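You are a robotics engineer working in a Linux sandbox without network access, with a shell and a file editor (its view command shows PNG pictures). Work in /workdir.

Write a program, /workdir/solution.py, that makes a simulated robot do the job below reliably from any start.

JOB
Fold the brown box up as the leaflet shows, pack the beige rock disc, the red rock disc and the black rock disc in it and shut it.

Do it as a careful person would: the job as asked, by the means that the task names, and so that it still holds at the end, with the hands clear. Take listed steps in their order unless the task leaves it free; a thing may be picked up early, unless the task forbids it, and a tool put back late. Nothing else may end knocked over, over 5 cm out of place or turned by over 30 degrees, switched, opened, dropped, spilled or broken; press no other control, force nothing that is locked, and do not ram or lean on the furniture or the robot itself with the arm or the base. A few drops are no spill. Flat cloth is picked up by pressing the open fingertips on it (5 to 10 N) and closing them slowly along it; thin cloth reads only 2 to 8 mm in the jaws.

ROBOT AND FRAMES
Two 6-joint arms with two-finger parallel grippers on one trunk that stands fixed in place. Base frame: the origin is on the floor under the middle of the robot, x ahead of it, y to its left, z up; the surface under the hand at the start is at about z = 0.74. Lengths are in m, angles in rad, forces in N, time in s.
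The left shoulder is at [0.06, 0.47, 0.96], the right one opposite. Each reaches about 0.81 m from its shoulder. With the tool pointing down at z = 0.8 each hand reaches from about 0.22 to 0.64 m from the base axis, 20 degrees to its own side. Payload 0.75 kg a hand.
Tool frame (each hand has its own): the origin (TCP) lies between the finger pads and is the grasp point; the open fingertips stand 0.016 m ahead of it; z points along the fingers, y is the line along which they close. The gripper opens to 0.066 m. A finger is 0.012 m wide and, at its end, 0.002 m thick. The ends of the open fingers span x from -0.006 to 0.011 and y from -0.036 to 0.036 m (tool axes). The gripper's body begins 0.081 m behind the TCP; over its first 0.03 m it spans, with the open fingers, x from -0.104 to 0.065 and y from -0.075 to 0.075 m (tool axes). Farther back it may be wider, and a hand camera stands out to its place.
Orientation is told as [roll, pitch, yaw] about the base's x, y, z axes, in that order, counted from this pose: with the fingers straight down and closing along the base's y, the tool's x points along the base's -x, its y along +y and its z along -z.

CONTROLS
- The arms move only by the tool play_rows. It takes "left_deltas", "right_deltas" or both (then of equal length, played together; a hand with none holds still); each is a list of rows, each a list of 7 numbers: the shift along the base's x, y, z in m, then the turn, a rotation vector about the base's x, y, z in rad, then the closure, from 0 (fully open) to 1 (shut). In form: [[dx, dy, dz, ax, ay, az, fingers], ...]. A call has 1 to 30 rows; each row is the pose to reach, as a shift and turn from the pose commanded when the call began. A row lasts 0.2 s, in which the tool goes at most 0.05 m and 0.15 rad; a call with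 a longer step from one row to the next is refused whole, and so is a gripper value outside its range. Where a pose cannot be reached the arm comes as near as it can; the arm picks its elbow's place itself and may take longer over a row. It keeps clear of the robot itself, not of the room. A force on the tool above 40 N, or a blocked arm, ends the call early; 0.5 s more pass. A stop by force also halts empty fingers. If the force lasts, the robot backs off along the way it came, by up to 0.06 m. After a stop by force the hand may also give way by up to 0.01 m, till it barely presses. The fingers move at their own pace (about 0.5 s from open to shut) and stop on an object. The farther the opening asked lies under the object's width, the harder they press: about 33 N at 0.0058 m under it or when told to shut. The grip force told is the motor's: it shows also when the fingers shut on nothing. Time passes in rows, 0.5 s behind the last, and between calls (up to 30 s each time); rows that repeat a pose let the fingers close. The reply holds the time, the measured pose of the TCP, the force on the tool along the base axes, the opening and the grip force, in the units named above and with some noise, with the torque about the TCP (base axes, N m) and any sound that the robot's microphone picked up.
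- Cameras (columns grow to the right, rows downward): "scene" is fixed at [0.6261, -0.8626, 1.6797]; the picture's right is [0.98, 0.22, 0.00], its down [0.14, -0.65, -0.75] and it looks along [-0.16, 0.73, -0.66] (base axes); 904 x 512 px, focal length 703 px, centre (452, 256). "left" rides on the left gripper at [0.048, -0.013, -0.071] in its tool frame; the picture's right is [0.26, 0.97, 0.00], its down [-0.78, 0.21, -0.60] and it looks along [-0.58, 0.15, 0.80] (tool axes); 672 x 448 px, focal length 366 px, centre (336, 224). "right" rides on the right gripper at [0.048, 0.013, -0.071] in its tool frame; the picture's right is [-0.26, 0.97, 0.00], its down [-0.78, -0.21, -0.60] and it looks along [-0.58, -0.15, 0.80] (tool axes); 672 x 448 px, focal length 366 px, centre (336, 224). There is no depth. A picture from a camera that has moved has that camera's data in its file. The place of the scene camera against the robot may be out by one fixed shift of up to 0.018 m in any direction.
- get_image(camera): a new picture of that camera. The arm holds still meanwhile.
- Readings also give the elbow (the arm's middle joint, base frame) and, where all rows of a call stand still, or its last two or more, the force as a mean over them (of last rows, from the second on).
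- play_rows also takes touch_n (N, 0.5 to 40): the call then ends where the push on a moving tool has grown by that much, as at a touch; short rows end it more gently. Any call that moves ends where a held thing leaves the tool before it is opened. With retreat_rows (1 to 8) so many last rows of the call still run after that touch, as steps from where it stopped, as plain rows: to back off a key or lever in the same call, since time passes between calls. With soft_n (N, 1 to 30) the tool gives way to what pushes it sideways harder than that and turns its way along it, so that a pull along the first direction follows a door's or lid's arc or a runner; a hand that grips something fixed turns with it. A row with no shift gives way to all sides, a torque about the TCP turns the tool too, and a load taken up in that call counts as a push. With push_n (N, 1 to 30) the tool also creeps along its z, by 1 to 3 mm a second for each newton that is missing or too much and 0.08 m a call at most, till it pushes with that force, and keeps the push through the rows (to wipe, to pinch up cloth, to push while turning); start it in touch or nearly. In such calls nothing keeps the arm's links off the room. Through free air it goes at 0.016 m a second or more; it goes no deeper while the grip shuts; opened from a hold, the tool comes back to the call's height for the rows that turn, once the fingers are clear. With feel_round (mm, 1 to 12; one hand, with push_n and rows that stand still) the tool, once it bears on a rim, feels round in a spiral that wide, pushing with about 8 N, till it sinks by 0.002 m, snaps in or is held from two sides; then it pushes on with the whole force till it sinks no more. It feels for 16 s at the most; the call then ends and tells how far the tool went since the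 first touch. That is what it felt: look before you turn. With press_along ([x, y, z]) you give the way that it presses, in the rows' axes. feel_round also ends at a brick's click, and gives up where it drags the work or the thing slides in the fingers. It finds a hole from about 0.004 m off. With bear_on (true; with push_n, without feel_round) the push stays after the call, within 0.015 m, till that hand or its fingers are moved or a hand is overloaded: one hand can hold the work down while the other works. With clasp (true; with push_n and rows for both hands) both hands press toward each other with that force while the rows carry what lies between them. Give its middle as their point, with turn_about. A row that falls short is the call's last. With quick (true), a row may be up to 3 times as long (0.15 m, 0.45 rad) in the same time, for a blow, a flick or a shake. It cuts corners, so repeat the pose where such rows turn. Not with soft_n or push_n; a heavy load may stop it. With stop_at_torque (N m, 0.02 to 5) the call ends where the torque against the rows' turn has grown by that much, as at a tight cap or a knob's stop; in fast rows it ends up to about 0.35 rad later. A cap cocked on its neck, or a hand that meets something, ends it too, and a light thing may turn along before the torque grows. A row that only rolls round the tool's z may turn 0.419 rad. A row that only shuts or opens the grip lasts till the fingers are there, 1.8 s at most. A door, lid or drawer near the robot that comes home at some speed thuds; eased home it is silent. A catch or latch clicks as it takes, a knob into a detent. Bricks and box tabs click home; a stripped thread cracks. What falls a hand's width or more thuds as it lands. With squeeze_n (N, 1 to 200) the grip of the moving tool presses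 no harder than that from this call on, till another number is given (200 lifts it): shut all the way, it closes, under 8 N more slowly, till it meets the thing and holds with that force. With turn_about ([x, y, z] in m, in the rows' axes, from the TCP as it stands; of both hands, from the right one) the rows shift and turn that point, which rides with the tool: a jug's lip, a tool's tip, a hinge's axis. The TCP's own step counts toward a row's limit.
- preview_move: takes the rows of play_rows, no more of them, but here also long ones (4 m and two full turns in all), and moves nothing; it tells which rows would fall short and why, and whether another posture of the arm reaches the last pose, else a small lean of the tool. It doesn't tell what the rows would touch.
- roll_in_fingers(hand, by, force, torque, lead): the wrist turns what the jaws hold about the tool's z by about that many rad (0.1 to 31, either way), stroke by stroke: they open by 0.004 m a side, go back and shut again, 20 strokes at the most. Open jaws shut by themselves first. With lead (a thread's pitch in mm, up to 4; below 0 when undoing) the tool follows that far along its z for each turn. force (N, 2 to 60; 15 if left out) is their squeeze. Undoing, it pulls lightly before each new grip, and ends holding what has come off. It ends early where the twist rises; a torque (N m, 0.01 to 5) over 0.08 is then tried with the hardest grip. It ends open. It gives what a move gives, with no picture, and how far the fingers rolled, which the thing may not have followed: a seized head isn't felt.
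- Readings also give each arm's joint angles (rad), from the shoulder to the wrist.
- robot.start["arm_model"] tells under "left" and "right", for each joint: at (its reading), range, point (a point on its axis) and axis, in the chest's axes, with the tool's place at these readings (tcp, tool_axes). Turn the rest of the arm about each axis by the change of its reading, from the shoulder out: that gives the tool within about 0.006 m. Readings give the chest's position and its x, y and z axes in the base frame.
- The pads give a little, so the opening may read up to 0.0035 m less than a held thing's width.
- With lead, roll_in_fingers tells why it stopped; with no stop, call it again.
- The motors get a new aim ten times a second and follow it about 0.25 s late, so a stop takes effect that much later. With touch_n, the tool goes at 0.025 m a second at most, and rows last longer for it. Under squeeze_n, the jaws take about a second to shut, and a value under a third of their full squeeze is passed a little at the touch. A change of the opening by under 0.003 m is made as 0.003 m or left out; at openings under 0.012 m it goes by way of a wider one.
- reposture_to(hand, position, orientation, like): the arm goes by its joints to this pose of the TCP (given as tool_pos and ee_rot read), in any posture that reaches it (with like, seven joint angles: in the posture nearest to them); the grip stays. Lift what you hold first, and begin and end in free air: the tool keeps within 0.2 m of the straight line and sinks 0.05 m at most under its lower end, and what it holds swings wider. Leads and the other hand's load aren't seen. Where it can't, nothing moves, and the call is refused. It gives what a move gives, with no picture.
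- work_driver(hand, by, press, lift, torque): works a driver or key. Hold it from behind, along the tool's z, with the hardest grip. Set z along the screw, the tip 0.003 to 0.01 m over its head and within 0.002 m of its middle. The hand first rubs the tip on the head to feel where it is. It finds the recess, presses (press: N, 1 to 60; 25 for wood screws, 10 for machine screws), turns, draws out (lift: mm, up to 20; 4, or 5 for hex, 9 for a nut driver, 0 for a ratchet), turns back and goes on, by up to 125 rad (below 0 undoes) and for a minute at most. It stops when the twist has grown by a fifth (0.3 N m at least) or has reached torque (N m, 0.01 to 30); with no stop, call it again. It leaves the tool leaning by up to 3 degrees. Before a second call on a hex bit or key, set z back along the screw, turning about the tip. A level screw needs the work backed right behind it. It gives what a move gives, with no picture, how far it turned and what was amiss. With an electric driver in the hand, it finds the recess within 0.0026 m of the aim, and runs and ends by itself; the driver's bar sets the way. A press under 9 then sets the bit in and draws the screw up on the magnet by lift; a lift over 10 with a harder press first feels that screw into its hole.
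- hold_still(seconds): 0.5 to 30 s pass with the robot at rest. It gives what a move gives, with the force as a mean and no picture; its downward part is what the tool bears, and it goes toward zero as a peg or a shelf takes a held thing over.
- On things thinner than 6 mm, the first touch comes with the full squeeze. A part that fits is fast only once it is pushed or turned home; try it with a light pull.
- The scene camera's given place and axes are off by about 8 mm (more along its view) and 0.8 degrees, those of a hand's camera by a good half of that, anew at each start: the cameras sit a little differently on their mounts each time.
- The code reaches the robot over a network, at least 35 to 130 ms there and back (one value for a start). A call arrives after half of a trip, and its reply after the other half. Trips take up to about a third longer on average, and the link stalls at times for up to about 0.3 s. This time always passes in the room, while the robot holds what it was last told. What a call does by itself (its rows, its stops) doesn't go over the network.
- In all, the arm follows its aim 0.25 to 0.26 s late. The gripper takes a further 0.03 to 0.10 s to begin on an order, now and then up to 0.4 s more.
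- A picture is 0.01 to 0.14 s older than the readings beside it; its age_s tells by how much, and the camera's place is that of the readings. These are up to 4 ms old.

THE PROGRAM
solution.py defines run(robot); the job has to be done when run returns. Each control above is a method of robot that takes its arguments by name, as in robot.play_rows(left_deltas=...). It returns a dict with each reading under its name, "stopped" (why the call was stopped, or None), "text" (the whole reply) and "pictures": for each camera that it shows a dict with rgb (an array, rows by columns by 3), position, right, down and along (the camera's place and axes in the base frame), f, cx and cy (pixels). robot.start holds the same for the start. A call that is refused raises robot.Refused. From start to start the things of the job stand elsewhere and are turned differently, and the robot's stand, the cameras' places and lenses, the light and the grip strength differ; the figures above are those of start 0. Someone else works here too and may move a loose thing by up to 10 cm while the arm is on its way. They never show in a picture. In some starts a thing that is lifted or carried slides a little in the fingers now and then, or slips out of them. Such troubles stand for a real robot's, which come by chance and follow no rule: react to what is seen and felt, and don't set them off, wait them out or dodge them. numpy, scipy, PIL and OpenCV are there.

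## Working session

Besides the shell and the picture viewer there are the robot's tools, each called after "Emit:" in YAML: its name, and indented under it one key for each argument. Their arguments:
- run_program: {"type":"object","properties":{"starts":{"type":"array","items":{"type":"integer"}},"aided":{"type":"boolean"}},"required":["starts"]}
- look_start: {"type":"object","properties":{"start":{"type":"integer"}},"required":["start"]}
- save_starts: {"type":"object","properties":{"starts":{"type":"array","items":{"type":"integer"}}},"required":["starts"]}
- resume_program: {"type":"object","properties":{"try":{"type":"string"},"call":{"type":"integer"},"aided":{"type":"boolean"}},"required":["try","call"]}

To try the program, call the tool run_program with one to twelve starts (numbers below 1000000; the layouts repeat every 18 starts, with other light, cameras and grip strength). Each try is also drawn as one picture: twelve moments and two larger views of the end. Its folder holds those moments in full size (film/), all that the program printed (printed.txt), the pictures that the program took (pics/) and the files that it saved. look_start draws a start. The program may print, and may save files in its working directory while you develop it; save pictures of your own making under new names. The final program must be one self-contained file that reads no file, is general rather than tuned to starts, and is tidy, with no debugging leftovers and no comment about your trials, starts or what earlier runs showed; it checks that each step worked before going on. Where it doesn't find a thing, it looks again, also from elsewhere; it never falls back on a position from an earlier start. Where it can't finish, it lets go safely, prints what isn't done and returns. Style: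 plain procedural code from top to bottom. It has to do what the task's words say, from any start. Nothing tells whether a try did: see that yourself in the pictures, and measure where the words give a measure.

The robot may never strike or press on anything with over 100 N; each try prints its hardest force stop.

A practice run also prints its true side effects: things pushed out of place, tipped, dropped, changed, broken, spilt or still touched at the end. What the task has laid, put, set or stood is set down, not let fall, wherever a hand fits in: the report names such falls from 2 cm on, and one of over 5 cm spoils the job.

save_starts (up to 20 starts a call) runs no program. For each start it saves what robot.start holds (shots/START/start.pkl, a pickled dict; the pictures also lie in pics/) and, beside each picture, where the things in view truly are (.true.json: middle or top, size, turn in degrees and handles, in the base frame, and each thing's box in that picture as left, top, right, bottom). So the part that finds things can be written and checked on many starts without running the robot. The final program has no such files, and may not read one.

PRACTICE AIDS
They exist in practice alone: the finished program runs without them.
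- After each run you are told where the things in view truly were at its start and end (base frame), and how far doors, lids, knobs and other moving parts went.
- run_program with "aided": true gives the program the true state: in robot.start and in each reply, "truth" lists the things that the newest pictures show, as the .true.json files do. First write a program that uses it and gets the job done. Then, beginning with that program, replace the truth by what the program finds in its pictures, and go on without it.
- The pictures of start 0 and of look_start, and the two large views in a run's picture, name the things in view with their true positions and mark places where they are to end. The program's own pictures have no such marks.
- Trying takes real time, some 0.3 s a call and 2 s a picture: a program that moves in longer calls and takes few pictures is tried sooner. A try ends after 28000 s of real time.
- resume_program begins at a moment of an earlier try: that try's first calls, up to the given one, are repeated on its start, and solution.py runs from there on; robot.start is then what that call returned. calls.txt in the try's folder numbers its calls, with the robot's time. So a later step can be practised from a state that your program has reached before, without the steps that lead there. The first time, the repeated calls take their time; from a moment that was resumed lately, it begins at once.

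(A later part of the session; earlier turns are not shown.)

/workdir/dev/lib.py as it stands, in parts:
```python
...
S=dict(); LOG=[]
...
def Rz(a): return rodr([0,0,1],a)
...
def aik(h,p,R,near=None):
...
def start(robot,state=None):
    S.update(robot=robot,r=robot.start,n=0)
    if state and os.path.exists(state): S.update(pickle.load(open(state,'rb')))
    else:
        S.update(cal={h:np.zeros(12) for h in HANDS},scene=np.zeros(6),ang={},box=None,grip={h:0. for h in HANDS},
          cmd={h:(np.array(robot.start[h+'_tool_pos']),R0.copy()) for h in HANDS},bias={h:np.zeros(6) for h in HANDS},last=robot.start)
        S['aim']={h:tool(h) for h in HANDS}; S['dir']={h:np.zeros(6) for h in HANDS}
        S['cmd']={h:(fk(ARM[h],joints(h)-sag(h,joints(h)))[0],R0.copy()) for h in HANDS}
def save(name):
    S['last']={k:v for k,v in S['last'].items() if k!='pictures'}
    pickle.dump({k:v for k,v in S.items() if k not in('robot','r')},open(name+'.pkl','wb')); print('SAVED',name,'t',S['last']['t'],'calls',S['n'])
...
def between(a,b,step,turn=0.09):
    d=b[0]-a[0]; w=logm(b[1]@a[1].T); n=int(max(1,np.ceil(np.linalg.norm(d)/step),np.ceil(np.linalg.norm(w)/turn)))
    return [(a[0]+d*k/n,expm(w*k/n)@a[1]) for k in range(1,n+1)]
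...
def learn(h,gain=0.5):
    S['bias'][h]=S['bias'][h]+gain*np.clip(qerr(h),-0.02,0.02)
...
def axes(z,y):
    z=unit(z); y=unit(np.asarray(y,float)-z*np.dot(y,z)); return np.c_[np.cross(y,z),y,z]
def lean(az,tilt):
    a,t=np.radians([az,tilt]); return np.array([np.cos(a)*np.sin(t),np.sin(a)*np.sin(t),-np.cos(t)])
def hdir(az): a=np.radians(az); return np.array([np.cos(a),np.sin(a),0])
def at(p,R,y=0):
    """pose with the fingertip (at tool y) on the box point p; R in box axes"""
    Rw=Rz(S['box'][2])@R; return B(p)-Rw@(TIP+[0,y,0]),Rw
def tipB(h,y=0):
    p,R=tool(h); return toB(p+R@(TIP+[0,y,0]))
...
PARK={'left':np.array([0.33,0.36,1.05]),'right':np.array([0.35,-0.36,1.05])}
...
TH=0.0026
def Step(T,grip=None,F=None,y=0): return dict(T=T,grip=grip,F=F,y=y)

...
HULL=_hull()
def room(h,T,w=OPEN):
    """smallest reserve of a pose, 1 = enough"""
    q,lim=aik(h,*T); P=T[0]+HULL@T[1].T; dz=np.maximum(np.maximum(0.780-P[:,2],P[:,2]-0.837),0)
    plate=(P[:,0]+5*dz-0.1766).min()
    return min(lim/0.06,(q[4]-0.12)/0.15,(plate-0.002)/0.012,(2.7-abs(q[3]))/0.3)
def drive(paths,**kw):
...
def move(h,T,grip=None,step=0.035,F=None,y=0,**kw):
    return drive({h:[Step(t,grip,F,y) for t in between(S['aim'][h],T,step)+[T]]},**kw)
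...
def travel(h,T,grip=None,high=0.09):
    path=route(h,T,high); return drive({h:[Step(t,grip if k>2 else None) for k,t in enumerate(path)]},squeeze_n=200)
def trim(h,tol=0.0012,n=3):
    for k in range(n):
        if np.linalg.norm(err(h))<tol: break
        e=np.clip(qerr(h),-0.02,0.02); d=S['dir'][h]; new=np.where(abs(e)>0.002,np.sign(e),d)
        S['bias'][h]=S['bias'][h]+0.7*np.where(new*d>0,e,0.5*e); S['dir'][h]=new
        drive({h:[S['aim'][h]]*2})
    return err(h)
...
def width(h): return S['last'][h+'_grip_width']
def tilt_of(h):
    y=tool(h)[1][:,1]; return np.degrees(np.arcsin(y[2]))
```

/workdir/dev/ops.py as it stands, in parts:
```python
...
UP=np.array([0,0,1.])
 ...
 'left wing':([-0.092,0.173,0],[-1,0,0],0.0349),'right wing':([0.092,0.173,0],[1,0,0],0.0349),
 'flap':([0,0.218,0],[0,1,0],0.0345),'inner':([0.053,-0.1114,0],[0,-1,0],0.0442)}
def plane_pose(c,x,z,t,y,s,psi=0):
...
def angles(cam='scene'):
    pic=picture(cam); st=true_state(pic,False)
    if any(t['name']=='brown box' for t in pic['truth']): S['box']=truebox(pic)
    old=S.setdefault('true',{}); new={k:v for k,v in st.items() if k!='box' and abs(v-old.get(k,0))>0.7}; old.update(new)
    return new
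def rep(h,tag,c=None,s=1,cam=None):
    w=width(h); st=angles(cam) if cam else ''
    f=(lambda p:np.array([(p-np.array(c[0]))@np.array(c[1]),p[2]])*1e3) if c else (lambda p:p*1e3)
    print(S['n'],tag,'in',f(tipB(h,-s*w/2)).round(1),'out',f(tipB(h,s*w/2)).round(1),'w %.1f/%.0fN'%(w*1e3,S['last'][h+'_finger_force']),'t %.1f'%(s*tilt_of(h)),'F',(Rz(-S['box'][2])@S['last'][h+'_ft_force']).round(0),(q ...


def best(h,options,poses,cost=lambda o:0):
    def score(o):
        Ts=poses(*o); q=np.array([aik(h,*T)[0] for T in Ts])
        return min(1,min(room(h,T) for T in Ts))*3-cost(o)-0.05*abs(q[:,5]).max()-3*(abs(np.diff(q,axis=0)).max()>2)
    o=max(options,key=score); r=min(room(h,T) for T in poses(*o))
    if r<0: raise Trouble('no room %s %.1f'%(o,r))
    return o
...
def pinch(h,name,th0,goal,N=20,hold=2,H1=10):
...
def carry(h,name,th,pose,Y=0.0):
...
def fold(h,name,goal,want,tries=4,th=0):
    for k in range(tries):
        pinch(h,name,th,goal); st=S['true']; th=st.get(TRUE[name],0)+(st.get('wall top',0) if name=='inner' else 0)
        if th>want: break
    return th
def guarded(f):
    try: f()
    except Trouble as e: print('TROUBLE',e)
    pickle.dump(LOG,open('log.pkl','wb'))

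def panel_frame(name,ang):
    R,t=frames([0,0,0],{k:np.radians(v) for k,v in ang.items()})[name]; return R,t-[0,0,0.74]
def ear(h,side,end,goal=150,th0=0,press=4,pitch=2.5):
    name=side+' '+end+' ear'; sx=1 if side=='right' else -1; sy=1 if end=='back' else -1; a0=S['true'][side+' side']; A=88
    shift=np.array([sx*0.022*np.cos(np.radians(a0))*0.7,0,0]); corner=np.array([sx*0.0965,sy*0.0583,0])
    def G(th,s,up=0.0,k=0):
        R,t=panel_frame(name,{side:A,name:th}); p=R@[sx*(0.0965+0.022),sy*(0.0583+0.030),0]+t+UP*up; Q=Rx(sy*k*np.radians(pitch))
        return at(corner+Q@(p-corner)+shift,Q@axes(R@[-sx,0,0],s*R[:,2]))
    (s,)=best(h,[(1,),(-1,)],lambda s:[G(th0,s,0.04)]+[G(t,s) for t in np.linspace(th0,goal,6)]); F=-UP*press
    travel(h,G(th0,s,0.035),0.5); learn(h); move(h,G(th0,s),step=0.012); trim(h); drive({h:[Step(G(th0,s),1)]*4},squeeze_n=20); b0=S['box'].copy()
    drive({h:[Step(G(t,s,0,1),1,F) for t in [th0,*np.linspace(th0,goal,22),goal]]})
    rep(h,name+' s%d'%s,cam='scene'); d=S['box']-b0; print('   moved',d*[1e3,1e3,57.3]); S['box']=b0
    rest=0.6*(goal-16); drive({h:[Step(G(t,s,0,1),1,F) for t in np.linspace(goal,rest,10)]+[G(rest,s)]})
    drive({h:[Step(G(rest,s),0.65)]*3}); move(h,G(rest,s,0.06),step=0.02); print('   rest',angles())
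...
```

Emit:
resume_program:
  try: "runs/025_start17"
  call: 195
  aided: true

```text
start 17: the program ran to its end; ended at 348 s after 13 calls; force stops 0; side effects: none; picture: runs/028_start17/film.png
truly, at the start (base frame, m): brown box middle [0.323, 0.096, 0.741], turned -53.0 degrees; rock disc middle [0.495, -0.156, 0.753], turned -60.0 degrees; brown box inside top [0.325, 0.097, 0.743], turned -53.0 degrees; rock disc middle [0.552, -0.099, 0.753], turned -45.0 degrees; rock disc middle [0.608, -0.043, 0.753], turned -30.0 degrees; brown box back wall middle [0.39, 0.147, 0.741], turned to -0.0 degrees (shut 90.0, open 0.0); brown box front wall middle [0.257, 0.046, 0.741], turned to -0.0 degrees (shut 90.0, open 0.0); brown box right side middle [0.395, 0.002, 0.741], turned to 0.0 degrees (shut 90.0, open 0.0); brown box wall top middle [0.237, 0.031, 0.741], turned to -0.0 degrees (shut 90.0, open 0.0); brown box right front ear middle [0.327, -0.049, 0.741], turned to -0.0 degrees (shut 90.0, open 0.0); brown box right back ear middle [0.461, 0.053, 0.741], turned to 0.0 degrees (shut 90.0, open 0.0); brown box left side middle [0.252, 0.19, 0.741], turned to 0.0 degrees (shut 90.0, open 0.0); brown box inner wall middle [0.218, 0.016, 0.741], turned to 0.0 degrees (shut 90.0, open 0.0); brown box lid middle [0.452, 0.194, 0.741], turned to -0.0 degrees (shut 90.0, open 0.0); brown box left back ear middle [0.318, 0.24, 0.741], turned to 0.0 degrees (shut 90.0, open 0.0); brown box left front ear middle [0.184, 0.138, 0.741], turned to -0.0 degrees (shut 90.0, open 0.0)
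truly, at the end (base frame, m): brown box middle [0.337, 0.12, 0.742], turned -41.0 degrees; rock disc middle [0.495, -0.156, 0.753], turned -60.0 degrees; brown box inside top [0.338, 0.121, 0.743], turned -41.0 degrees; rock disc middle [0.552, -0.099, 0.753], turned -45.0 degrees; rock disc middle [0.608, -0.043, 0.753], turned -30.0 degrees; brown box left back ear middle [0.321, 0.221, 0.768], turned to 73.8 degrees (shut 90.0, open 0.0); brown box left side middle [0.261, 0.187, 0.763], turned to 76.7 degrees (shut 90.0, open 0.0); brown box back wall middle [0.392, 0.182, 0.742], turned to -0.0 degrees (shut 90.0, open 0.0); brown box left lid wing middle [0.365, 0.314, 0.742], turned to 0.2 degrees (shut 90.0, open 0.0); brown box lid middle [0.444, 0.241, 0.742], turned to 0.0 degrees (shut 90.0, open 0.0); brown box left front ear middle [0.204, 0.123, 0.762], turned to -1.7 degrees (shut 90.0, open 0.0); brown box lid flap middle [0.481, 0.283, 0.759], turned to 88.4 degrees (shut 90.0, open 0.0); brown box right back ear middle [0.469, 0.113, 0.762], turned to -1.1 degrees (shut 90.0, open 0.0); brown box front wall middle [0.282, 0.057, 0.742], turned to 0.9 degrees (shut 90.0, open 0.0); brown box right side middle [0.415, 0.051, 0.762], turned to 71.0 degrees (shut 90.0, open 0.0); brown box wall top middle [0.265, 0.039, 0.742], turned to -0.0 degrees (shut 90.0, open 0.0)
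truly, parts that move: brown box back wall turns from 90 (shut) to 0 (open) degrees: -0 at the start, -0.3 to 1.4 on the way, -0 at the end; brown box front wall turns from 90 (shut) to 0 (open) degrees: -0 at the start, -0 to 1.2 on the way, 0.9 at the end; brown box right side turns from 90 (shut) to 0 (open) degrees: 0 at the start, 0 to 71.2 on the way, 71 at the end; brown box wall top turns from 90 (shut) to 0 (open) degrees: -0 at the start, -0 to -0 on the way, -0 at the end; brown box right front ear turns from 90 (shut) to 0 (open) degrees: -0 at the start, -0 to -0 on the way, -0 at the end; brown box right back ear turns from 90 (shut) to 0 (open) degrees: 0 at the start, -1.1 to 0 on the way, -1.1 at the end; brown box left side turns from 90 (shut) to 0 (open) degrees: 0 at the start, 0 to 89.8 on the way, 76.7 at the end; brown box inner wall turns from 90 (shut) to 0 (open) degrees: 0 at the start, 0 to 0 on the way, -0 at the end
{} [ 0.3476  0.1238 -0.6074]
204 left back ear s-1 in [-80.1  33.3  22.9] out [-78.4  34.6  23.1] w 2.2/19N t 3.2 F [6. 1. 0.] [11. -5. 12. -3. -0. -5.] {'left back ear': 141.6, 'left side': 89.8, 'front wall': 1.2}
   moved [-11.6     -3.8     -6.8557]
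   rest {'left back ear': 73.8, 'left side': 76.7}
[ 0.3368  0.12   -0.7246]
TROUBLE no room (1,) -2.3
```

```bash
cd /workdir; python - <<'E'
s=open('dev/lib.py').read()
a=s.index('def room(')
s=s[:a]+'''BALLS=np.array([(0,s*.033,0.003,0.004) for s in (1,-1)]+[(0,s*.036,.03,.013) for s in (1,-1)]+[(x,s*.04,.062,.015) for s in (1,-1) for x in (-.013,.013)]
  +[(x,y,.11,.018) for x in (-.012,.012) for y in (-.06,-.02,.02,.06)]+[(-.085,0,.135,.036),(-.05,0,.15,.025),(.05,0,.10,.022),(0,0,.15,.036),(0,0,.18,.04),(0,0,.216,.045)])
def balls(h,T):
    q=aik(h,*T)[0]; P=fk(ARM[h],q)[2]; k=np.array([[.25],[.5],[.75],[1]])
    return np.vstack([T[0]+np.c_[BALLS[:,:2],0.016-BALLS[:,2]]@T[1].T,P[4]+(P[2]-P[4])*k]),np.r_[BALLS[:,3],[0.04]*4]
def gap(TL,TR):
    (a,ra),(b,rb)=balls('left',TL),balls('right',TR)
    return (np.linalg.norm(a[:,None]-b,axis=2)-ra[:,None]-rb).min()
OTHER={'left':'right','right':'left'}
'''+s[a:]
s=s.replace("(2.7-abs(q[3]))/0.3)","(2.7-abs(q[3]))/0.3,gap(*[T,S['aim'][OTHER[h]]][::SIDE[h]])/0.025)")
open('dev/lib.py','w').write(s)
s=open('dev/ops.py').read()
a=s.index('def ear('); b=s.index('HOME=')
s=s[:a]+'''def ear(h,side,end,goal=155,th0=0):
    name=side+' '+end+' ear'; sx=1 if side=='right' else -1; sy=1 if end=='back' else -1; a0=S['true'][side+' side']
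    def G(th,s,l,up=0.0):
        A=a0+(88-a0)*min(1,max(th,0)/40); p=panel_frame(name,{side:A,name:th}); p=p[0]@[sx*(0.0965+0.024),sy*(0.0583+0.028),0]+p[1]+UP*up
        R=panel_frame(name,{side:88,name:th})[0]
        return at(p,axes(R@[-sx*np.cos(l),sy*np.sin(l),0],s*R[:,2]))
    s,l=best(h,[(s,np.radians(l)) for s in (1,-1) for l in (-10,0,10,20)],lambda s,l:[G(th0,s,l,0.04)]+[G(t,s,l) for t in np.linspace(th0,goal,6)],lambda o:abs(o[1]))
    travel(h,G(th0,s,l,0.035),0.5); learn(h); move(h,G(th0,s,l),step=0.012); trim(h); drive({h:[Step(G(th0,s,l),1)]*4},squeeze_n=12); b0=S['box'].copy()
    drive({h:[Step(G(t,s,l),1) for t in [th0,*np.linspace(th0,goal,22),goal]]})
    rep(h,name+' s%d l%.1f'%(s,l),cam='left'); d=S['box']-b0; print('   moved',d*[1e3,1e3,57.3]); S['box']=b0
    rest=0.6*(goal-16); drive({h:[Step(G(t,s,l),1) for t in np.linspace(goal,rest,10)]+[G(rest,s,l)]})
    drive({h:[Step(G(rest,s,l),0.65)]*3}); move(h,G(rest,s,l,0.06),step=0.02); print('   rest',angles('left'))
def hold(h,p,az,tilt,w=0.05,N=12,s=None):
    def P(s,z=0): return at(np.r_[p,TH+z],axes(lean(az,tilt),s*hdir(az+90)))
    (s,)=best(h,[(1,),(-1,)] if s is None else [(s,)],lambda s:[P(s),P(s,0.05)])
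    travel(h,P(s,0.012),1-w/OPEN); learn(h); trim(h); T=P(s)
    drive({h:[Step(t) for t in between(S['aim'][h],T,0.004)]+[Step(T,None,-UP*N*k) for k in (0.3,0.6,1,1)]}); rep(h,'hold s%d'%s)
def unhold(h,park=True):
    p,R=S['aim'][h]; drive({h:[Step((p,R))]*2+between((p,R),(p+UP*0.08,R),0.015)})
    if park: travel(h,(PARK[h],R0),0)
'''+s[b:]
open('dev/ops.py','w').write(s)
E
cat > solution.py <<'E'
import sys; sys.path.insert(0,'/workdir/dev')
from ops import *
def job():
    print(angles(),S['box'])
    travel('left',(PARK['left'],R0)); carry('left','left',76,np.array([0.358,0.14,np.radians(-33)])); travel('left',(PARK['left'],R0))
    hold('right',[0.04,-0.10],95,35); print(angles(),S['box'])
    for side,end in (('left','back'),('left','front'),('right','back')):
        ear('left',side,end); print(S['box'])
    save('ears')
def run(robot):
    start(robot,'/workdir/runs/025_start17/home.pkl'); guarded(job)
E
```

```text
(no output)
```

Emit:
resume_program:
  try: "runs/025_start17"
  call: 195
  aided: true

```text
start 17: the program ran to its end; ended at 421 s after 47 calls; force stops 0; side effects: disc box front is still touched; disc box roll is still touched; picture: runs/029_start17/film.png
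truly, at the start (base frame, m): brown box middle [0.323, 0.096, 0.741], turned -53.0 degrees; rock disc middle [0.495, -0.156, 0.753], turned -60.0 degrees; brown box inside top [0.325, 0.097, 0.743], turned -53.0 degrees; rock disc middle [0.552, -0.099, 0.753], turned -45.0 degrees; rock disc middle [0.608, -0.043, 0.753], turned -30.0 degrees; brown box back wall middle [0.39, 0.147, 0.741], turned to -0.0 degrees (shut 90.0, open 0.0); brown box front wall middle [0.257, 0.046, 0.741], turned to -0.0 degrees (shut 90.0, open 0.0); brown box right side middle [0.395, 0.002, 0.741], turned to 0.0 degrees (shut 90.0, open 0.0); brown box wall top middle [0.237, 0.031, 0.741], turned to -0.0 degrees (shut 90.0, open 0.0); brown box right front ear middle [0.327, -0.049, 0.741], turned to -0.0 degrees (shut 90.0, open 0.0); brown box right back ear middle [0.461, 0.053, 0.741], turned to 0.0 degrees (shut 90.0, open 0.0); brown box left side middle [0.252, 0.19, 0.741], turned to 0.0 degrees (shut 90.0, open 0.0); brown box inner wall middle [0.218, 0.016, 0.741], turned to 0.0 degrees (shut 90.0, open 0.0); brown box lid middle [0.452, 0.194, 0.741], turned to -0.0 degrees (shut 90.0, open 0.0); brown box left back ear middle [0.318, 0.24, 0.741], turned to 0.0 degrees (shut 90.0, open 0.0); brown box left front ear middle [0.184, 0.138, 0.741], turned to -0.0 degrees (shut 90.0, open 0.0)
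truly, at the end (base frame, m): brown box middle [0.36, 0.134, 0.742], turned -34.0 degrees; rock disc middle [0.495, -0.156, 0.753], turned -60.0 degrees; brown box inside top [0.361, 0.135, 0.743], turned -34.0 degrees; rock disc middle [0.552, -0.099, 0.753], turned -45.0 degrees; rock disc middle [0.608, -0.043, 0.753], turned -30.0 degrees; brown box wall top middle [0.3, 0.044, 0.741], turned to 0.3 degrees (shut 90.0, open 0.0); brown box inner wall middle [0.286, 0.024, 0.742], turned to 0.0 degrees (shut 90.0, open 0.0); brown box front wall middle [0.313, 0.065, 0.741], turned to -0.1 degrees (shut 90.0, open 0.0); brown box right front ear middle [0.399, 0.006, 0.762], turned to -1.1 degrees (shut 90.0, open 0.0); brown box right back ear middle [0.461, 0.142, 0.769], turned to 79.2 degrees (shut 90.0, open 0.0); brown box right side middle [0.446, 0.077, 0.762], turned to 71.6 degrees (shut 90.0, open 0.0); brown box back wall middle [0.406, 0.203, 0.742], turned to -0.0 degrees (shut 90.0, open 0.0); brown box left front ear middle [0.259, 0.121, 0.768], turned to 71.8 degrees (shut 90.0, open 0.0); brown box right lid wing middle [0.54, 0.21, 0.742], turned to 0.2 degrees (shut 90.0, open 0.0); brown box lid middle [0.449, 0.268, 0.742], turned to 0.0 degrees (shut 90.0, open 0.0); brown box left back ear middle [0.329, 0.23, 0.768], turned to 78.8 degrees (shut 90.0, open 0.0)
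truly, parts that move: brown box back wall turns from 90 (shut) to 0 (open) degrees: -0 at the start, -0.4 to 0.2 on the way, -0 at the end; brown box front wall turns from 90 (shut) to 0 (open) degrees: -0 at the start, -0.7 to 2.4 on the way, -0.1 at the end; brown box right side turns from 90 (shut) to 0 (open) degrees: 0 at the start, 0 to 85.4 on the way, 71.6 at the end; brown box wall top turns from 90 (shut) to 0 (open) degrees: -0 at the start, -0 to 1.4 on the way, 0.3 at the end; brown box right front ear turns from 90 (shut) to 0 (open) degrees: -0 at the start, -1.1 to -0 on the way, -1.1 at the end; brown box right back ear turns from 90 (shut) to 0 (open) degrees: 0 at the start, -2.7 to 147.5 on the way, 79.2 at the end; brown box left side turns from 90 (shut) to 0 (open) degrees: 0 at the start, 0 to 89.6 on the way, 76.4 at the end; brown box inner wall turns from 90 (shut) to 0 (open) degrees: 0 at the start, 0 to 0 on the way, 0 at the end
{} [ 0.3476  0.1238 -0.6074]
carried [ 0.0012 -0.0058 -0.011 ] {'left side': 74.0}
210 hold s1 in [ 66.8 -97.2   5.3] out [  16.9 -101.4    5.4] w 50.0/0N t 0.1 F [ 1.  5. 16.] [ 4.  5.  2. -4. -9.  3.] 
{'right front ear': -1.1} [ 0.3592  0.1346 -0.5857]
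217 left back ear s-1 l0.0 in [-85.9  34.   25.1] out [-82.9  35.6  25.3] w 3.4/14N t 1.9 F [ 3.  0. -2.] [  5.  -1.  -0.  -1.   5. -40.] {'left back ear': 145.7, 'left side': 85.2}
   moved [-0.4 -0.2  0. ]
   rest {'left back ear': 78.9, 'left side': 76.6}
[ 0.3592  0.1344 -0.5857]
226 left front ear s1 l0.3 in [-80.4 -40.8  28.5] out [-85.9 -37.5  28.4] w 6.4/14N t -1.3 F [-3.  3.  4.] [-14.   4.   6.   9.   5.  66.] {'left front ear': 135.0, 'left side': 80.0, 'wall top': 1.4, 'front wall': 2.4}
   moved [-0.6    -0.2     0.2884]
   rest {'wall top': 0.2, 'front wall': 0.2, 'left front ear': 71.8, 'left side': 76.4}
[ 0.3588  0.1342 -0.5826]
238 right back ear s-1 l0.0 in [85.1 32.8 25.6] out [82.  34.5 25.7] w 3.5/14N t 2.2 F [-9.  2.  3.] [ 2.  0. -1. -2. -7. 45.] {'right back ear': 147.5, 'right side': 81.6, 'front wall': -0.7}
   moved [ 0.309   0.0799 -0.0176]
   rest {'right back ear': 79.2, 'right side': 71.6}
[ 0.3597  0.134  -0.5933]
SAVED ears t 421.2 calls 242
```

```bash
cd /workdir; cat > dev/t30.py <<'E'
import sys; sys.path.insert(0,'/workdir/dev')
from ops import *
S.update(pickle.load(open('/workdir/runs/029_start17/ears.pkl','rb')))
def earposes(side,end,s,l,goal=155):
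    name=side+' '+end+' ear'; sx=1 if side=='right' else -1; sy=1 if end=='back' else -1
    def G(th,up=0.0):
        R,t=panel_frame(name,{side:85,name:th}); p=R@[sx*(0.0965+0.024),sy*(0.0583+0.028),0]+t+UP*up
        return at(p,axes(R@[-sx*np.cos(l),sy*np.sin(l),0],s*R[:,2]))
    return [G(0,0.04)]+[G(t) for t in np.linspace(0,goal,6)]
def ok(Ts):
    q=np.array([aik('left',*T)[0] for T in Ts])
    return min(room('left',T) for T in Ts)-9*(abs(np.diff(q,axis=0)).max()>2)
out=[]
for home in ([0.358,0.135,-33],[0.358,0.135,-25]):
  S['box']=np.r_[home[:2],np.radians(home[2])]
  E={(a,b):[(s,l,earposes(a,b,s,np.radians(l))) for s in (1,-1) for l in (0,10,20)] for a in ('left','right') for b in ('front','back')}
  for X in (-0.02,0,0.02):
   for Y in (-0.135,):
    for az in (95,115):
     for tilt in (35,50):
      for s in (1,-1):
        T=at([X,Y,TH],axes(lean(az,tilt),s*hdir(az+90))); S['aim']['left']=(PARK['left'],R0); r=room('right',T)
        if r<0: continue
        S['aim']['right']=T
        print(home,X,Y,az,tilt,s,'%.1f'%r,{k:'%.1f %d %d'%max((ok(Ts),s,l) for s,l,Ts in v) for k,v in E.items()})
E
python dev/t30.py
```

```text
[0.358, 0.135, -33] -0.02 -0.135 115 35 1 0.6 {('left', 'front'): '-0.2 1 20', ('left', 'back'): '1.4 -1 10', ('right', 'front'): '0.9 1 10', ('right', 'back'): '4.3 -1 0'}
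[0.358, 0.135, -33] -0.02 -0.135 115 35 -1 0.5 {('left', 'front'): '0.1 1 20', ('left', 'back'): '2.6 -1 0', ('right', 'front'): '1.1 1 10', ('right', 'back'): '4.6 -1 0'}
[0.358, 0.135, -33] -0.02 -0.135 115 50 1 0.3 {('left', 'front'): '0.1 1 20', ('left', 'back'): '2.6 -1 0', ('right', 'front'): '1.7 1 10', ('right', 'back'): '5.1 -1 0'}
[0.358, 0.135, -33] -0.02 -0.135 115 50 -1 0.3 {('left', 'front'): '0.1 1 20', ('left', 'back'): '2.6 -1 0', ('right', 'front'): '1.7 1 10', ('right', 'back'): '5.1 -1 0'}
[0.358, 0.135, -33] 0 -0.135 115 35 1 0.8 {('left', 'front'): '0.1 1 20', ('left', 'back'): '1.6 -1 0', ('right', 'front'): '0.7 1 10', ('right', 'back'): '3.8 -1 0'}
[0.358, 0.135, -33] 0 -0.135 115 35 -1 0.7 {('left', 'front'): '0.1 1 20', ('left', 'back'): '2.6 -1 0', ('right', 'front'): '0.9 1 10', ('right', 'back'): '4.5 -1 0'}
[0.358, 0.135, -33] 0 -0.135 115 50 1 1.1 {('left', 'front'): '0.1 1 20', ('left', 'back'): '2.6 -1 0', ('right', 'front'): '1.5 1 10', ('right', 'back'): '4.9 -1 0'}
[0.358, 0.135, -33] 0 -0.135 115 50 -1 1.1 {('left', 'front'): '0.1 1 20', ('left', 'back'): '2.6 -1 0', ('right', 'front'): '1.6 1 10', ('right', 'back'): '5.1 -1 0'}
[0.358, 0.135, -33] 0.02 -0.135 115 35 1 0.9 {('left', 'front'): '0.1 1 20', ('left', 'back'): '2.1 -1 0', ('right', 'front'): '0.3 1 10', ('right', 'back'): '3.5 -1 0'}
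[0.358, 0.135, -33] 0.02 -0.135 115 35 -1 0.9 {('left', 'front'): '0.1 1 20', ('left', 'back'): '2.6 -1 0', ('right', 'front'): '0.5 1 10', ('right', 'back'): '4.3 -1 0'}
[0.358, 0.135, -33] 0.02 -0.135 115 50 1 1.4 {('left', 'front'): '0.1 1 20', ('left', 'back'): '2.6 -1 0', ('right', 'front'): '1.0 1 10', ('right', 'back'): '4.6 -1 0'}
[0.358, 0.135, -33] 0.02 -0.135 115 50 -1 1.3 {('left', 'front'): '0.1 1 20', ('left', 'back'): '2.6 -1 0', ('right', 'front'): '1.2 1 10', ('right', 'back'): '5.1 -1 0'}
[0.358, 0.135, -25] -0.02 -0.135 115 35 1 1.5 {('left', 'front'): '-0.2 1 20', ('left', 'back'): '1.4 -1 10', ('right', 'front'): '0.9 1 10', ('right', 'back'): '4.3 -1 0'}
[0.358, 0.135, -25] -0.02 -0.135 115 35 -1 1.4 {('left', 'front'): '0.2 1 10', ('left', 'back'): '2.5 -1 0', ('right', 'front'): '1.1 1 10', ('right', 'back'): '4.6 -1 0'}
[0.358, 0.135, -25] -0.02 -0.135 115 50 1 2.2 {('left', 'front'): '0.2 1 10', ('left', 'back'): '2.5 -1 0', ('right', 'front'): '1.5 1 10', ('right', 'back'): '5.1 -1 0'}
[0.358, 0.135, -25] -0.02 -0.135 115 50 -1 2.1 {('left', 'front'): '0.2 1 10', ('left', 'back'): '2.5 -1 0', ('right', 'front'): '1.5 1 10', ('right', 'back'): '5.3 -1 0'}
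[0.358, 0.135, -25] 0 -0.135 115 35 1 1.7 {('left', 'front'): '0.1 1 20', ('left', 'back'): '1.6 -1 0', ('right', 'front'): '0.7 1 10', ('right', 'back'): '3.8 -1 0'}
[0.358, 0.135, -25] 0 -0.135 115 35 -1 1.6 {('left', 'front'): '0.2 1 10', ('left', 'back'): '2.5 -1 0', ('right', 'front'): '0.9 1 10', ('right', 'back'): '4.5 -1 0'}
[0.358, 0.135, -25] 0 -0.135 115 50 1 2.4 {('left', 'front'): '0.2 1 10', ('left', 'back'): '2.5 -1 0', ('right', 'front'): '1.5 1 10', ('right', 'back'): '4.9 -1 0'}
[0.358, 0.135, -25] 0 -0.135 115 50 -1 2.4 {('left', 'front'): '0.2 1 10', ('left', 'back'): '2.5 -1 0', ('right', 'front'): '1.5 1 10', ('right', 'back'): '5.2 -1 0'}
[0.358, 0.135, -25] 0.02 -0.135 95 35 1 0.1 {('left', 'front'): '0.1 1 20', ('left', 'back'): '2.1 -1 0', ('right', 'front'): '0.4 1 10', ('right', 'back'): '3.5 -1 0'}
[0.358, 0.135, -25] 0.02 -0.135 95 35 -1 0.0 {('left', 'front'): '0.2 1 10', ('left', 'back'): '2.5 -1 0', ('right', 'front'): '1.3 1 10', ('right', 'back'): '4.4 -1 0'}
[0.358, 0.135, -25] 0.02 -0.135 115 35 1 1.9 {('left', 'front'): '0.1 1 20', ('left', 'back'): '2.1 -1 0', ('right', 'front'): '0.3 1 10', ('right', 'back'): '3.5 -1 0'}
[0.358, 0.135, -25] 0.02 -0.135 115 35 -1 1.8 {('left', 'front'): '0.2 1 10', ('left', 'back'): '2.5 -1 0', ('right', 'front'): '0.5 1 10', ('right', 'back'): '4.3 -1 0'}
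[0.358, 0.135, -25] 0.02 -0.135 115 50 1 2.7 {('left', 'front'): '0.2 1 10', ('left', 'back'): '2.5 -1 0', ('right', 'front'): '1.0 1 10', ('right', 'back'): '4.6 -1 0'}
[0.358, 0.135, -25] 0.02 -0.135 115 50 -1 2.6 {('left', 'front'): '0.2 1 10', ('left', 'back'): '2.5 -1 0', ('right', 'front'): '1.2 1 10', ('right', 'back'): '5.1 -1 0'}
```

```bash
cd /workdir; cat > solution.py <<'E'
import sys; sys.path.insert(0,'/workdir/dev')
from ops import *
def job():
    travel('left',(PARK['left'],R0)); unhold('right',False)
    hold('right',[0.015,-0.128],115,48); print(angles(),S['box'])
    ear('left','right','front'); travel('left',(PARK['left'],R0)); unhold('right'); print(angles(),S['box'])
    save('ears')
    pinch('left','inner',0,140); save('inner1')
def run(robot):
    start(robot,'/workdir/runs/029_start17/ears.pkl'); guarded(job)
E
```

```text
(no output)
```

Emit:
resume_program:
  try: "runs/029_start17"
  call: 242
  aided: true

```text
start 17: the program ran to its end; ended at 493 s after 34 calls; force stops 0; side effects: none; picture: runs/030_start17/film.png
truly, at the start (base frame, m): brown box middle [0.323, 0.096, 0.741], turned -53.0 degrees; rock disc middle [0.495, -0.156, 0.753], turned -60.0 degrees; brown box inside top [0.325, 0.097, 0.743], turned -53.0 degrees; rock disc middle [0.552, -0.099, 0.753], turned -45.0 degrees; rock disc middle [0.608, -0.043, 0.753], turned -30.0 degrees; brown box back wall middle [0.39, 0.147, 0.741], turned to -0.0 degrees (shut 90.0, open 0.0); brown box front wall middle [0.257, 0.046, 0.741], turned to -0.0 degrees (shut 90.0, open 0.0); brown box right side middle [0.395, 0.002, 0.741], turned to 0.0 degrees (shut 90.0, open 0.0); brown box wall top middle [0.237, 0.031, 0.741], turned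 to -0.0 degrees (shut 90.0, open 0.0); brown box right front ear middle [0.327, -0.049, 0.741], turned to -0.0 degrees (shut 90.0, open 0.0); brown box right back ear middle [0.461, 0.053, 0.741], turned to 0.0 degrees (shut 90.0, open 0.0); brown box left side middle [0.252, 0.19, 0.741], turned to 0.0 degrees (shut 90.0, open 0.0); brown box inner wall middle [0.218, 0.016, 0.741], turned to 0.0 degrees (shut 90.0, open 0.0); brown box lid middle [0.452, 0.194, 0.741], turned to -0.0 degrees (shut 90.0, open 0.0); brown box left back ear middle [0.318, 0.24, 0.741], turned to 0.0 degrees (shut 90.0, open 0.0); brown box left front ear middle [0.184, 0.138, 0.741], turned to -0.0 degrees (shut 90.0, open 0.0)
truly, at the end (base frame, m): brown box middle [0.364, 0.138, 0.742], turned -35.0 degrees; rock disc middle [0.495, -0.156, 0.753], turned -60.0 degrees; brown box inside top [0.365, 0.14, 0.743], turned -35.0 degrees; rock disc middle [0.552, -0.099, 0.753], turned -45.0 degrees; rock disc middle [0.608, -0.043, 0.753], turned -30.0 degrees; brown box right front ear middle [0.394, 0.038, 0.772], turned to 75.7 degrees (shut 90.0, open 0.0); brown box inner wall middle [0.288, 0.03, 0.742], turned to 0.8 degrees (shut 90.0, open 0.0); brown box wall top middle [0.302, 0.05, 0.742], turned to 1.2 degrees (shut 90.0, open 0.0); brown box front wall middle [0.316, 0.07, 0.742], turned to -0.0 degrees (shut 90.0, open 0.0); brown box right side middle [0.45, 0.077, 0.761], turned to 64.7 degrees (shut 90.0, open 0.0); brown box right back ear middle [0.469, 0.141, 0.771], turned to 79.1 degrees (shut 90.0, open 0.0); brown box left side middle [0.281, 0.196, 0.763], turned to 76.4 degrees (shut 90.0, open 0.0); brown box back wall middle [0.412, 0.206, 0.741],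 turned to 0.0 degrees (shut 90.0, open 0.0); brown box left back ear middle [0.336, 0.235, 0.768], turned to 78.7 degrees (shut 90.0, open 0.0); disc tray middle [0.552, -0.099, 0.744], turned -45.0 degrees; brown box lid middle [0.456, 0.27, 0.741], turned to -0.0 degrees (shut 90.0, open 0.0)
truly, parts that move: brown box back wall turns from 90 (shut) to 0 (open) degrees: -0 at the start, -0.4 to 0.3 on the way, 0 at the end; brown box front wall turns from 90 (shut) to 0 (open) degrees: -0 at the start, -1.2 to 2.4 on the way, -0 at the end; brown box right side turns from 90 (shut) to 0 (open) degrees: 0 at the start, 0 to 85.4 on the way, 64.7 at the end; brown box wall top turns from 90 (shut) to 0 (open) degrees: -0 at the start, -0.1 to 1.4 on the way, 1.2 at the end; brown box right front ear turns from 90 (shut) to 0 (open) degrees: -0 at the start, -1.4 to 141.2 on the way, 75.7 at the end; brown box right back ear turns from 90 (shut) to 0 (open) degrees: 0 at the start, -2.7 to 147.5 on the way, 79.1 at the end; brown box left side turns from 90 (shut) to 0 (open) degrees: 0 at the start, 0 to 89.6 on the way, 76.4 at the end; brown box inner wall turns from 90 (shut) to 0 (open) degrees: 0 at the start, 0 to 0.8 on the way, 0.8 at the end
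249 hold s-1 in [  -7.5 -136.3    6.3] out [  38.1 -115.6    6.4] w 50.0/0N t 0.1 F [ 1.  0. 22.] [ -2.   7.  -1. -25.   2.  13.] 
{} [ 0.36    0.1346 -0.5877]
257 right front ear s1 l0.2 in [ 78.3 -37.8  26.6] out [ 82.4 -35.6  26.5] w 4.7/13N t -1.7 F [ 7. -4. -1.] [ -6.   1.   1.  -9.  -6. -53.] {'right front ear': 141.2, 'right side': 82.0, 'front wall': 1.1}
   moved [ 3.   -1.6  -1.06]
   rest {'front wall': -1.2, 'right front ear': 75.6, 'right side': 70.8}
{} [ 0.363   0.133  -0.6062]
SAVED ears t 472.5 calls 265
inner from 0 a 16.8+0.4 s -1 psi 0 N 25.5 end [53.5    36.9152  0.0557]
273 top in [-10.3   2.7] out [28.5 31.7] w 48.4/0N t 36.8 F [ 2. -0. 20.] [-6. -7.  2.  2.  0. 11.] {'wall top': 1.2, 'inner wall': 0.8, 'front wall': -0.1, 'right front ear': 130.1}
   rest {'right front ear': 75.7, 'right side': 64.7}
SAVED inner1 t 492.9 calls 276
```

```bash
cd /workdir; sed -i "s/'inner':(\[0.053,-0.1114,0\],\[0,-1,0\],0.0442)/'inner':([0.0,-0.1114,0],[0,-1,0],0.0416)/" dev/ops.py; cat > solution.py <<'E'
import sys; sys.path.insert(0,'/workdir/dev')
from ops import *
def job():
    fold('left','inner',140,15,4); save('inner1')
def run(robot):
    start(robot,'/workdir/runs/030_start17/ears.pkl'); guarded(job)
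E
```

```text
(no output)
```

Emit:
resume_program:
  try: "runs/030_start17"
  call: 265
  aided: true

```text
start 17: the program ran to its end; ended at 546 s after 42 calls; force stops 0; side effects: none; picture: runs/031_start17/film.png
truly, at the start (base frame, m): brown box middle [0.323, 0.096, 0.741], turned -53.0 degrees; rock disc middle [0.495, -0.156, 0.753], turned -60.0 degrees; brown box inside top [0.325, 0.097, 0.743], turned -53.0 degrees; rock disc middle [0.552, -0.099, 0.753], turned -45.0 degrees; rock disc middle [0.608, -0.043, 0.753], turned -30.0 degrees; brown box back wall middle [0.39, 0.147, 0.741], turned to -0.0 degrees (shut 90.0, open 0.0); brown box front wall middle [0.257, 0.046, 0.741], turned to -0.0 degrees (shut 90.0, open 0.0); brown box right side middle [0.395, 0.002, 0.741], turned to 0.0 degrees (shut 90.0, open 0.0); brown box wall top middle [0.237, 0.031, 0.741], turned to -0.0 degrees (shut 90.0, open 0.0); brown box right front ear middle [0.327, -0.049, 0.741], turned to -0.0 degrees (shut 90.0, open 0.0); brown box right back ear middle [0.461, 0.053, 0.741], turned to 0.0 degrees (shut 90.0, open 0.0); brown box left side middle [0.252, 0.19, 0.741], turned to 0.0 degrees (shut 90.0, open 0.0); brown box inner wall middle [0.218, 0.016, 0.741], turned to 0.0 degrees (shut 90.0, open 0.0); brown box lid middle [0.452, 0.194, 0.741], turned to -0.0 degrees (shut 90.0, open 0.0); brown box left back ear middle [0.318, 0.24, 0.741], turned to 0.0 degrees (shut 90.0, open 0.0); brown box left front ear middle [0.184, 0.138, 0.741], turned to -0.0 degrees (shut 90.0, open 0.0)
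truly, at the end (base frame, m): brown box middle [0.37, 0.16, 0.742], turned -37.0 degrees; rock disc middle [0.495, -0.156, 0.753], turned -60.0 degrees; brown box inside top [0.371, 0.161, 0.743], turned -37.0 degrees; rock disc middle [0.552, -0.099, 0.753], turned -45.0 degrees; rock disc middle [0.608, -0.043, 0.753], turned -30.0 degrees; brown box inner wall middle [0.292, 0.054, 0.75], turned to -0.3 degrees (shut 90.0, open 0.0); brown box wall top middle [0.305, 0.073, 0.743], turned to 17.8 degrees (shut 90.0, open 0.0); brown box front wall middle [0.32, 0.093, 0.742], turned to -0.0 degrees (shut 90.0, open 0.0); brown box right front ear middle [0.394, 0.06, 0.77], turned to 75.3 degrees (shut 90.0, open 0.0); brown box right side middle [0.453, 0.098, 0.762], turned to 70.8 degrees (shut 90.0, open 0.0); brown box left side middle [0.288, 0.22, 0.763], turned to 76.4 degrees (shut 90.0, open 0.0); brown box right back ear middle [0.472, 0.162, 0.77], turned to 78.9 degrees (shut 90.0, open 0.0); brown box left back ear middle [0.345, 0.257, 0.768], turned to 78.5 degrees (shut 90.0, open 0.0); brown box back wall middle [0.42, 0.226, 0.742], turned to -0.0 degrees (shut 90.0, open 0.0); brown box lid middle [0.466, 0.289, 0.741], turned to 0.0 degrees (shut 90.0, open 0.0); disc tray middle [0.552, -0.099, 0.744], turned -45.0 degrees
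truly, parts that move: brown box back wall turns from 90 (shut) to 0 (open) degrees: -0 at the start, -0.1 to 0.3 on the way, -0 at the end; brown box front wall turns from 90 (shut) to 0 (open) degrees: -0 at the start, -1.2 to 1.1 on the way, -0 at the end; brown box right side turns from 90 (shut) to 0 (open) degrees: 0 at the start, 0 to 85 on the way, 70.8 at the end; brown box wall top turns from 90 (shut) to 0 (open) degrees: -0 at the start, -0.1 to 42.9 on the way, 17.8 at the end; brown box right front ear turns from 90 (shut) to 0 (open) degrees: -0 at the start, -1.4 to 141.2 on the way, 75.3 at the end; brown box right back ear turns from 90 (shut) to 0 (open) degrees: 0 at the start, 0 to 79.2 on the way, 78.9 at the end; brown box left side turns from 90 (shut) to 0 (open) degrees: 0 at the start, 0 to 76.4 on the way, 76.4 at the end; brown box inner wall turns from 90 (shut) to 0 (open) degrees: 0 at the start, -1.1 to 14.2 on the way, -0.3 at the end
inner from 0 a 19.4+0.6 s -1 psi 0 N 24.7 end [57.     36.9287  0.0547]
273 top in [-13.3   3.2] out [26.3 32.2] w 49.1/0N t 36.2 F [-1.  1. 20.] [ -9.  -2.  -1.  12.   8. -10.] {'front wall': -0.0}
   rest {}
inner from 0.2 a 19.4-0.1 s -1 psi 0 N 28.9 end [56.2    36.7917  0.0543]
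284 top in [-12.3   3. ] out [25.7 30.6] w 47.0/0N t 36.0 F [ 2. -3. 15.] [-8.  0. -8.  5. 19.  2.] {'wall top': 1.0}
   rest {}
inner from 1.0 a 19.4-1.9 s -1 psi 0 N 22.0 end [54.5    36.6873  0.0532]
293 top in [-12.    3.1] out [28.1 32.5] w 49.7/7N t 36.2 F [ 2. -2. 21.] [-13.  -2.   0.   5.  12.  -0.] {'inner wall': 14.2, 'wall top': 32.3}
   rest {'inner wall': -1.1, 'wall top': 10.8}
inner from 9.700000000000001 a 19.8-1.7 s -1 psi 0 N 23.2 end [61.7    36.8435  0.052 ]
304 top in [-19.1   3.1] out [24.3 34.5] w 53.6/3N t 36.0 F [-2. -2. 24.] [ -8.   5.  -3.  17.   8. -14.] {'inner wall': 13.0, 'wall top': 42.9}
   rest {'inner wall': -0.3, 'wall top': 17.8}
SAVED inner1 t 546.1 calls 307
```

```bash
cd /workdir; cat > dev/t31.py <<'E'
import numpy as np
from scipy.optimize import fsolve
def tq(a): return np.where(a<12,a,12+0.4*(a-12))
def chain(f,t,i,r):
    u=lambda d:np.array([-np.cos(np.radians(d)),np.sin(np.radians(d))])
    A=np.array([-61.5,1.3]); Bp=A+43.2*u(f); C=Bp+6.7*u(f+t); return A,Bp,C,C+r*u(f+t+i)
for r in (25,32,41.6):
  x=np.array([5,5,5,.1]); print('r',r)
  for D in range(20,181,16):
    def eq(x):
        f,t,i,F=x; A,Bp,C,P=chain(f,t,i,r); n=np.array([np.sin(np.radians(D)),np.cos(np.radians(D))])*F
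        M=lambda O:-((P-O)[0]*n[1]-(P-O)[1]*n[0])
        return [f+t+i-D,M(A)-tq(f)-max(f-70,0)*0.5,M(Bp)-tq(t)*0.85,M(C)-tq(i)]
    x=fsolve(eq,x); c=chain(*x[:3],r); print(D,x.round(1),c[1].round(0),c[3].round(0),chain(*x[:3],41.6)[3].round(0))
E
python dev/t31.py
```

```text
r 25
20 [10.9  5.5  3.7  0.1] [-104.    9.] [-134.   20.] [-149.   26.]
36 [22.4  8.2  5.5  0.2] [-101.   18.] [-127.   36.] [-141.   46.]
52 [34.2 10.7  7.2  0.3] [-97.  26.] [-117.   50.] [-128.   63.]
68 [44.6 14.7  8.8  0.4] [-92.  32.] [-105.   61.] [-111.   76.]
84 [53.1 20.5 10.4  0.4] [-87.  36.] [-92.  67.] [-94.  84.]
100 [60.7 27.  12.3  0.5] [-83.  39.] [-79.  70.] [-76.  87.]
116 [64.4 34.3 17.4  0.6] [-80.  40.] [-68.  69.] [-61.  84.]
132 [59.8 46.2 26.   0.7] [-83.  39.] [-65.  64.] [-54.  76.]
148 [-23.   97.7  73.3   1.5] [-101.  -16.] [-82.   4.] [-68.  13.]
164 [-27.7 106.3  85.5   1.7] [-100.  -19.] [-77.  -5.] [-61.  -1.]
180 [-25.9 111.5  94.4   1.8] [-100.  -18.] [-76. -11.] [-59. -11.]
r 32
20 [10.2  5.7  4.   0.1] [-104.    9.] [-141.   22.] [-150.   25.]
36 [21.   8.8  6.2  0.2] [-102.   17.] [-134.   39.] [-141.   45.]
52 [32.3 11.5  8.1  0.3] [-98.  24.] [-123.   54.] [-128.   62.]
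68 [41.3 16.9  9.8  0.3] [-94.  30.] [-109.   65.] [-113.   74.]
84 [49.2 23.2 11.6  0.4] [-90.  34.] [-95.  72.] [-96.  82.]
100 [54.5 29.7 15.8  0.4] [-87.  36.] [-82.  75.] [-80.  84.]
116 [56.6 37.7 21.6  0.5] [-85.  37.] [-71.  73.] [-67.  81.]
132 [48.9 51.2 31.9  0.6] [-90.  34.] [-67.  64.] [-61.  71.]
148 [-2.8 87.1 63.7  1. ] [-105.   -1.] [-78.  23.] [-70.  28.]
164 [-11.2  98.7  76.6   1.2] [-104.   -7.] [-73.   8.] [-64.  11.]
180 [-12.7 106.4  86.3   1.3] [-104.   -8.] [-71.  -1.] [-62.  -1.]
r 41.6
20 [9.6 6.  4.4 0.1] [-104.    9.] [-150.   25.] [-150.   25.]
36 [19.5  9.5  7.   0.2] [-102.   16.] [-142.   43.] [-142.   43.]
52 [30.1 12.9  9.1  0.2] [-99.  23.] [-129.   60.] [-129.   60.]
68 [38.  19.1 10.9  0.3] [-96.  28.] [-115.   72.] [-115.   72.]
84 [44.6 25.5 14.   0.3] [-92.  32.] [-99.  79.] [-99.  79.]
100 [48.8 32.2 19.   0.4] [-90.  34.] [-84.  81.] [-84.  81.]
116 [50.1 40.5 25.4  0.4] [-89.  34.] [-71.  79.] [-71.  79.]
132 [44.2 52.7 35.1  0.5] [-92.  31.] [-64.  69.] [-64.  69.]
148 [ 9.3 79.9 58.8  0.7] [-104.    8.] [-69.  37.] [-69.  37.]
164 [ 2.5 91.4 70.2  0.8] [-105.    3.] [-64.  21.] [-64.  21.]
180 [ -0.4 100.5  79.9   0.9] [-105.    1.] [-62.   8.] [-62.   8.]
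```

```bash
cd /workdir; cat >> dev/ops.py <<'E'
def yz_pose(X,y,z,t,w,s):
    """upper fingertip at (y,z) mm, leaning t degrees toward the front, opening w mm"""
    R=axes(lean(90,t),s*np.array([0,np.cos(np.radians(t)),np.sin(np.radians(t))]))
    return at([X,y*1e-3,z*1e-3],R,s*w*0.5e-3)
def dense(way,d=4.,dt=2.5):
    way=np.array(way,float); out=[]
    for a,b in zip(way[:-1],way[1:]):
        n=int(max(np.linalg.norm((b-a)[:2])/d,abs(b[2]-a[2])/dt,abs(b[3]-a[3])/6))+1; out+=[a+(b-a)*k/n for k in range(1,n+1)]
    return out
def yzrep(h,s,tag='',cam='scene'):
    w=width(h); st=angles(cam) if cam else ''
    print(S['n'],tag,'up',(tipB(h,s*w/2)*1e3).round(1),'low',(tipB(h,-s*w/2)*1e3).round(1),'w %.1f/%.0fN'%(w*1e3,S['last'][h+'_finger_force']),'t %.1f'%(s*tilt_of(h)),'F',(Rz(-S['box'][2])@S['last'][h+'_ft_force']).round(0),st)
E
cat > solution.py <<'E'
import sys; sys.path.insert(0,'/workdir/dev')
from ops import *
def job():
    carry('left','left',76,np.array([0.355,0.10,np.radians(-33)])); travel('left',(PARK['left'],R0)); print(angles(),S['box'])
    hold('left',[-0.015,0.015],-80,25,0.04,20,None); print(angles(),S['box']); save('held')
    h='right'; X=0.05
    way=[(-165,8,45,0),(-160,2,45,0),(-150,2,45,0),(-143,10,45,0),(-134,22,45,0),(-127,37,45,0),(-117,51,45,0),(-105,62,45,0),(-90,69,45,0),(-70,72,42,0),(-52,70,40,0),(-42,66,40,0),(-42,66,40,42),(-32,60,42,44),(-25,50,30,45),(-25,38,17,41),(-33,24,12,32),(-45,17,12,20),(-53,15,12,9)]
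    for s in (1,-1): print(s,[round(room(h,yz_pose(X,*p,s)),1) for p in way])
    (s,)=best(h,[(1,),(-1,)],lambda s:[yz_pose(X,*p,s) for p in way])
    travel(h,yz_pose(X,*way[0],s),1); learn(h); trim(h); yzrep(h,s,'start')
    for i,j in ((0,2),(2,5),(5,8),(8,10),(10,11),(11,12),(12,13),(13,14),(14,15),(15,16),(16,17),(17,18)):
        rows=[Step(yz_pose(X,*p,s),1-p[3]/66) for p in dense(way[i:j+1])]
        drive({h:rows+rows[-1:]},squeeze_n=20); yzrep(h,s,way[j])
    save('rolled')
def run(robot):
    start(robot,'/workdir/runs/031_start17/inner1.pkl'); guarded(job)
E
```

```text
(no output)
```

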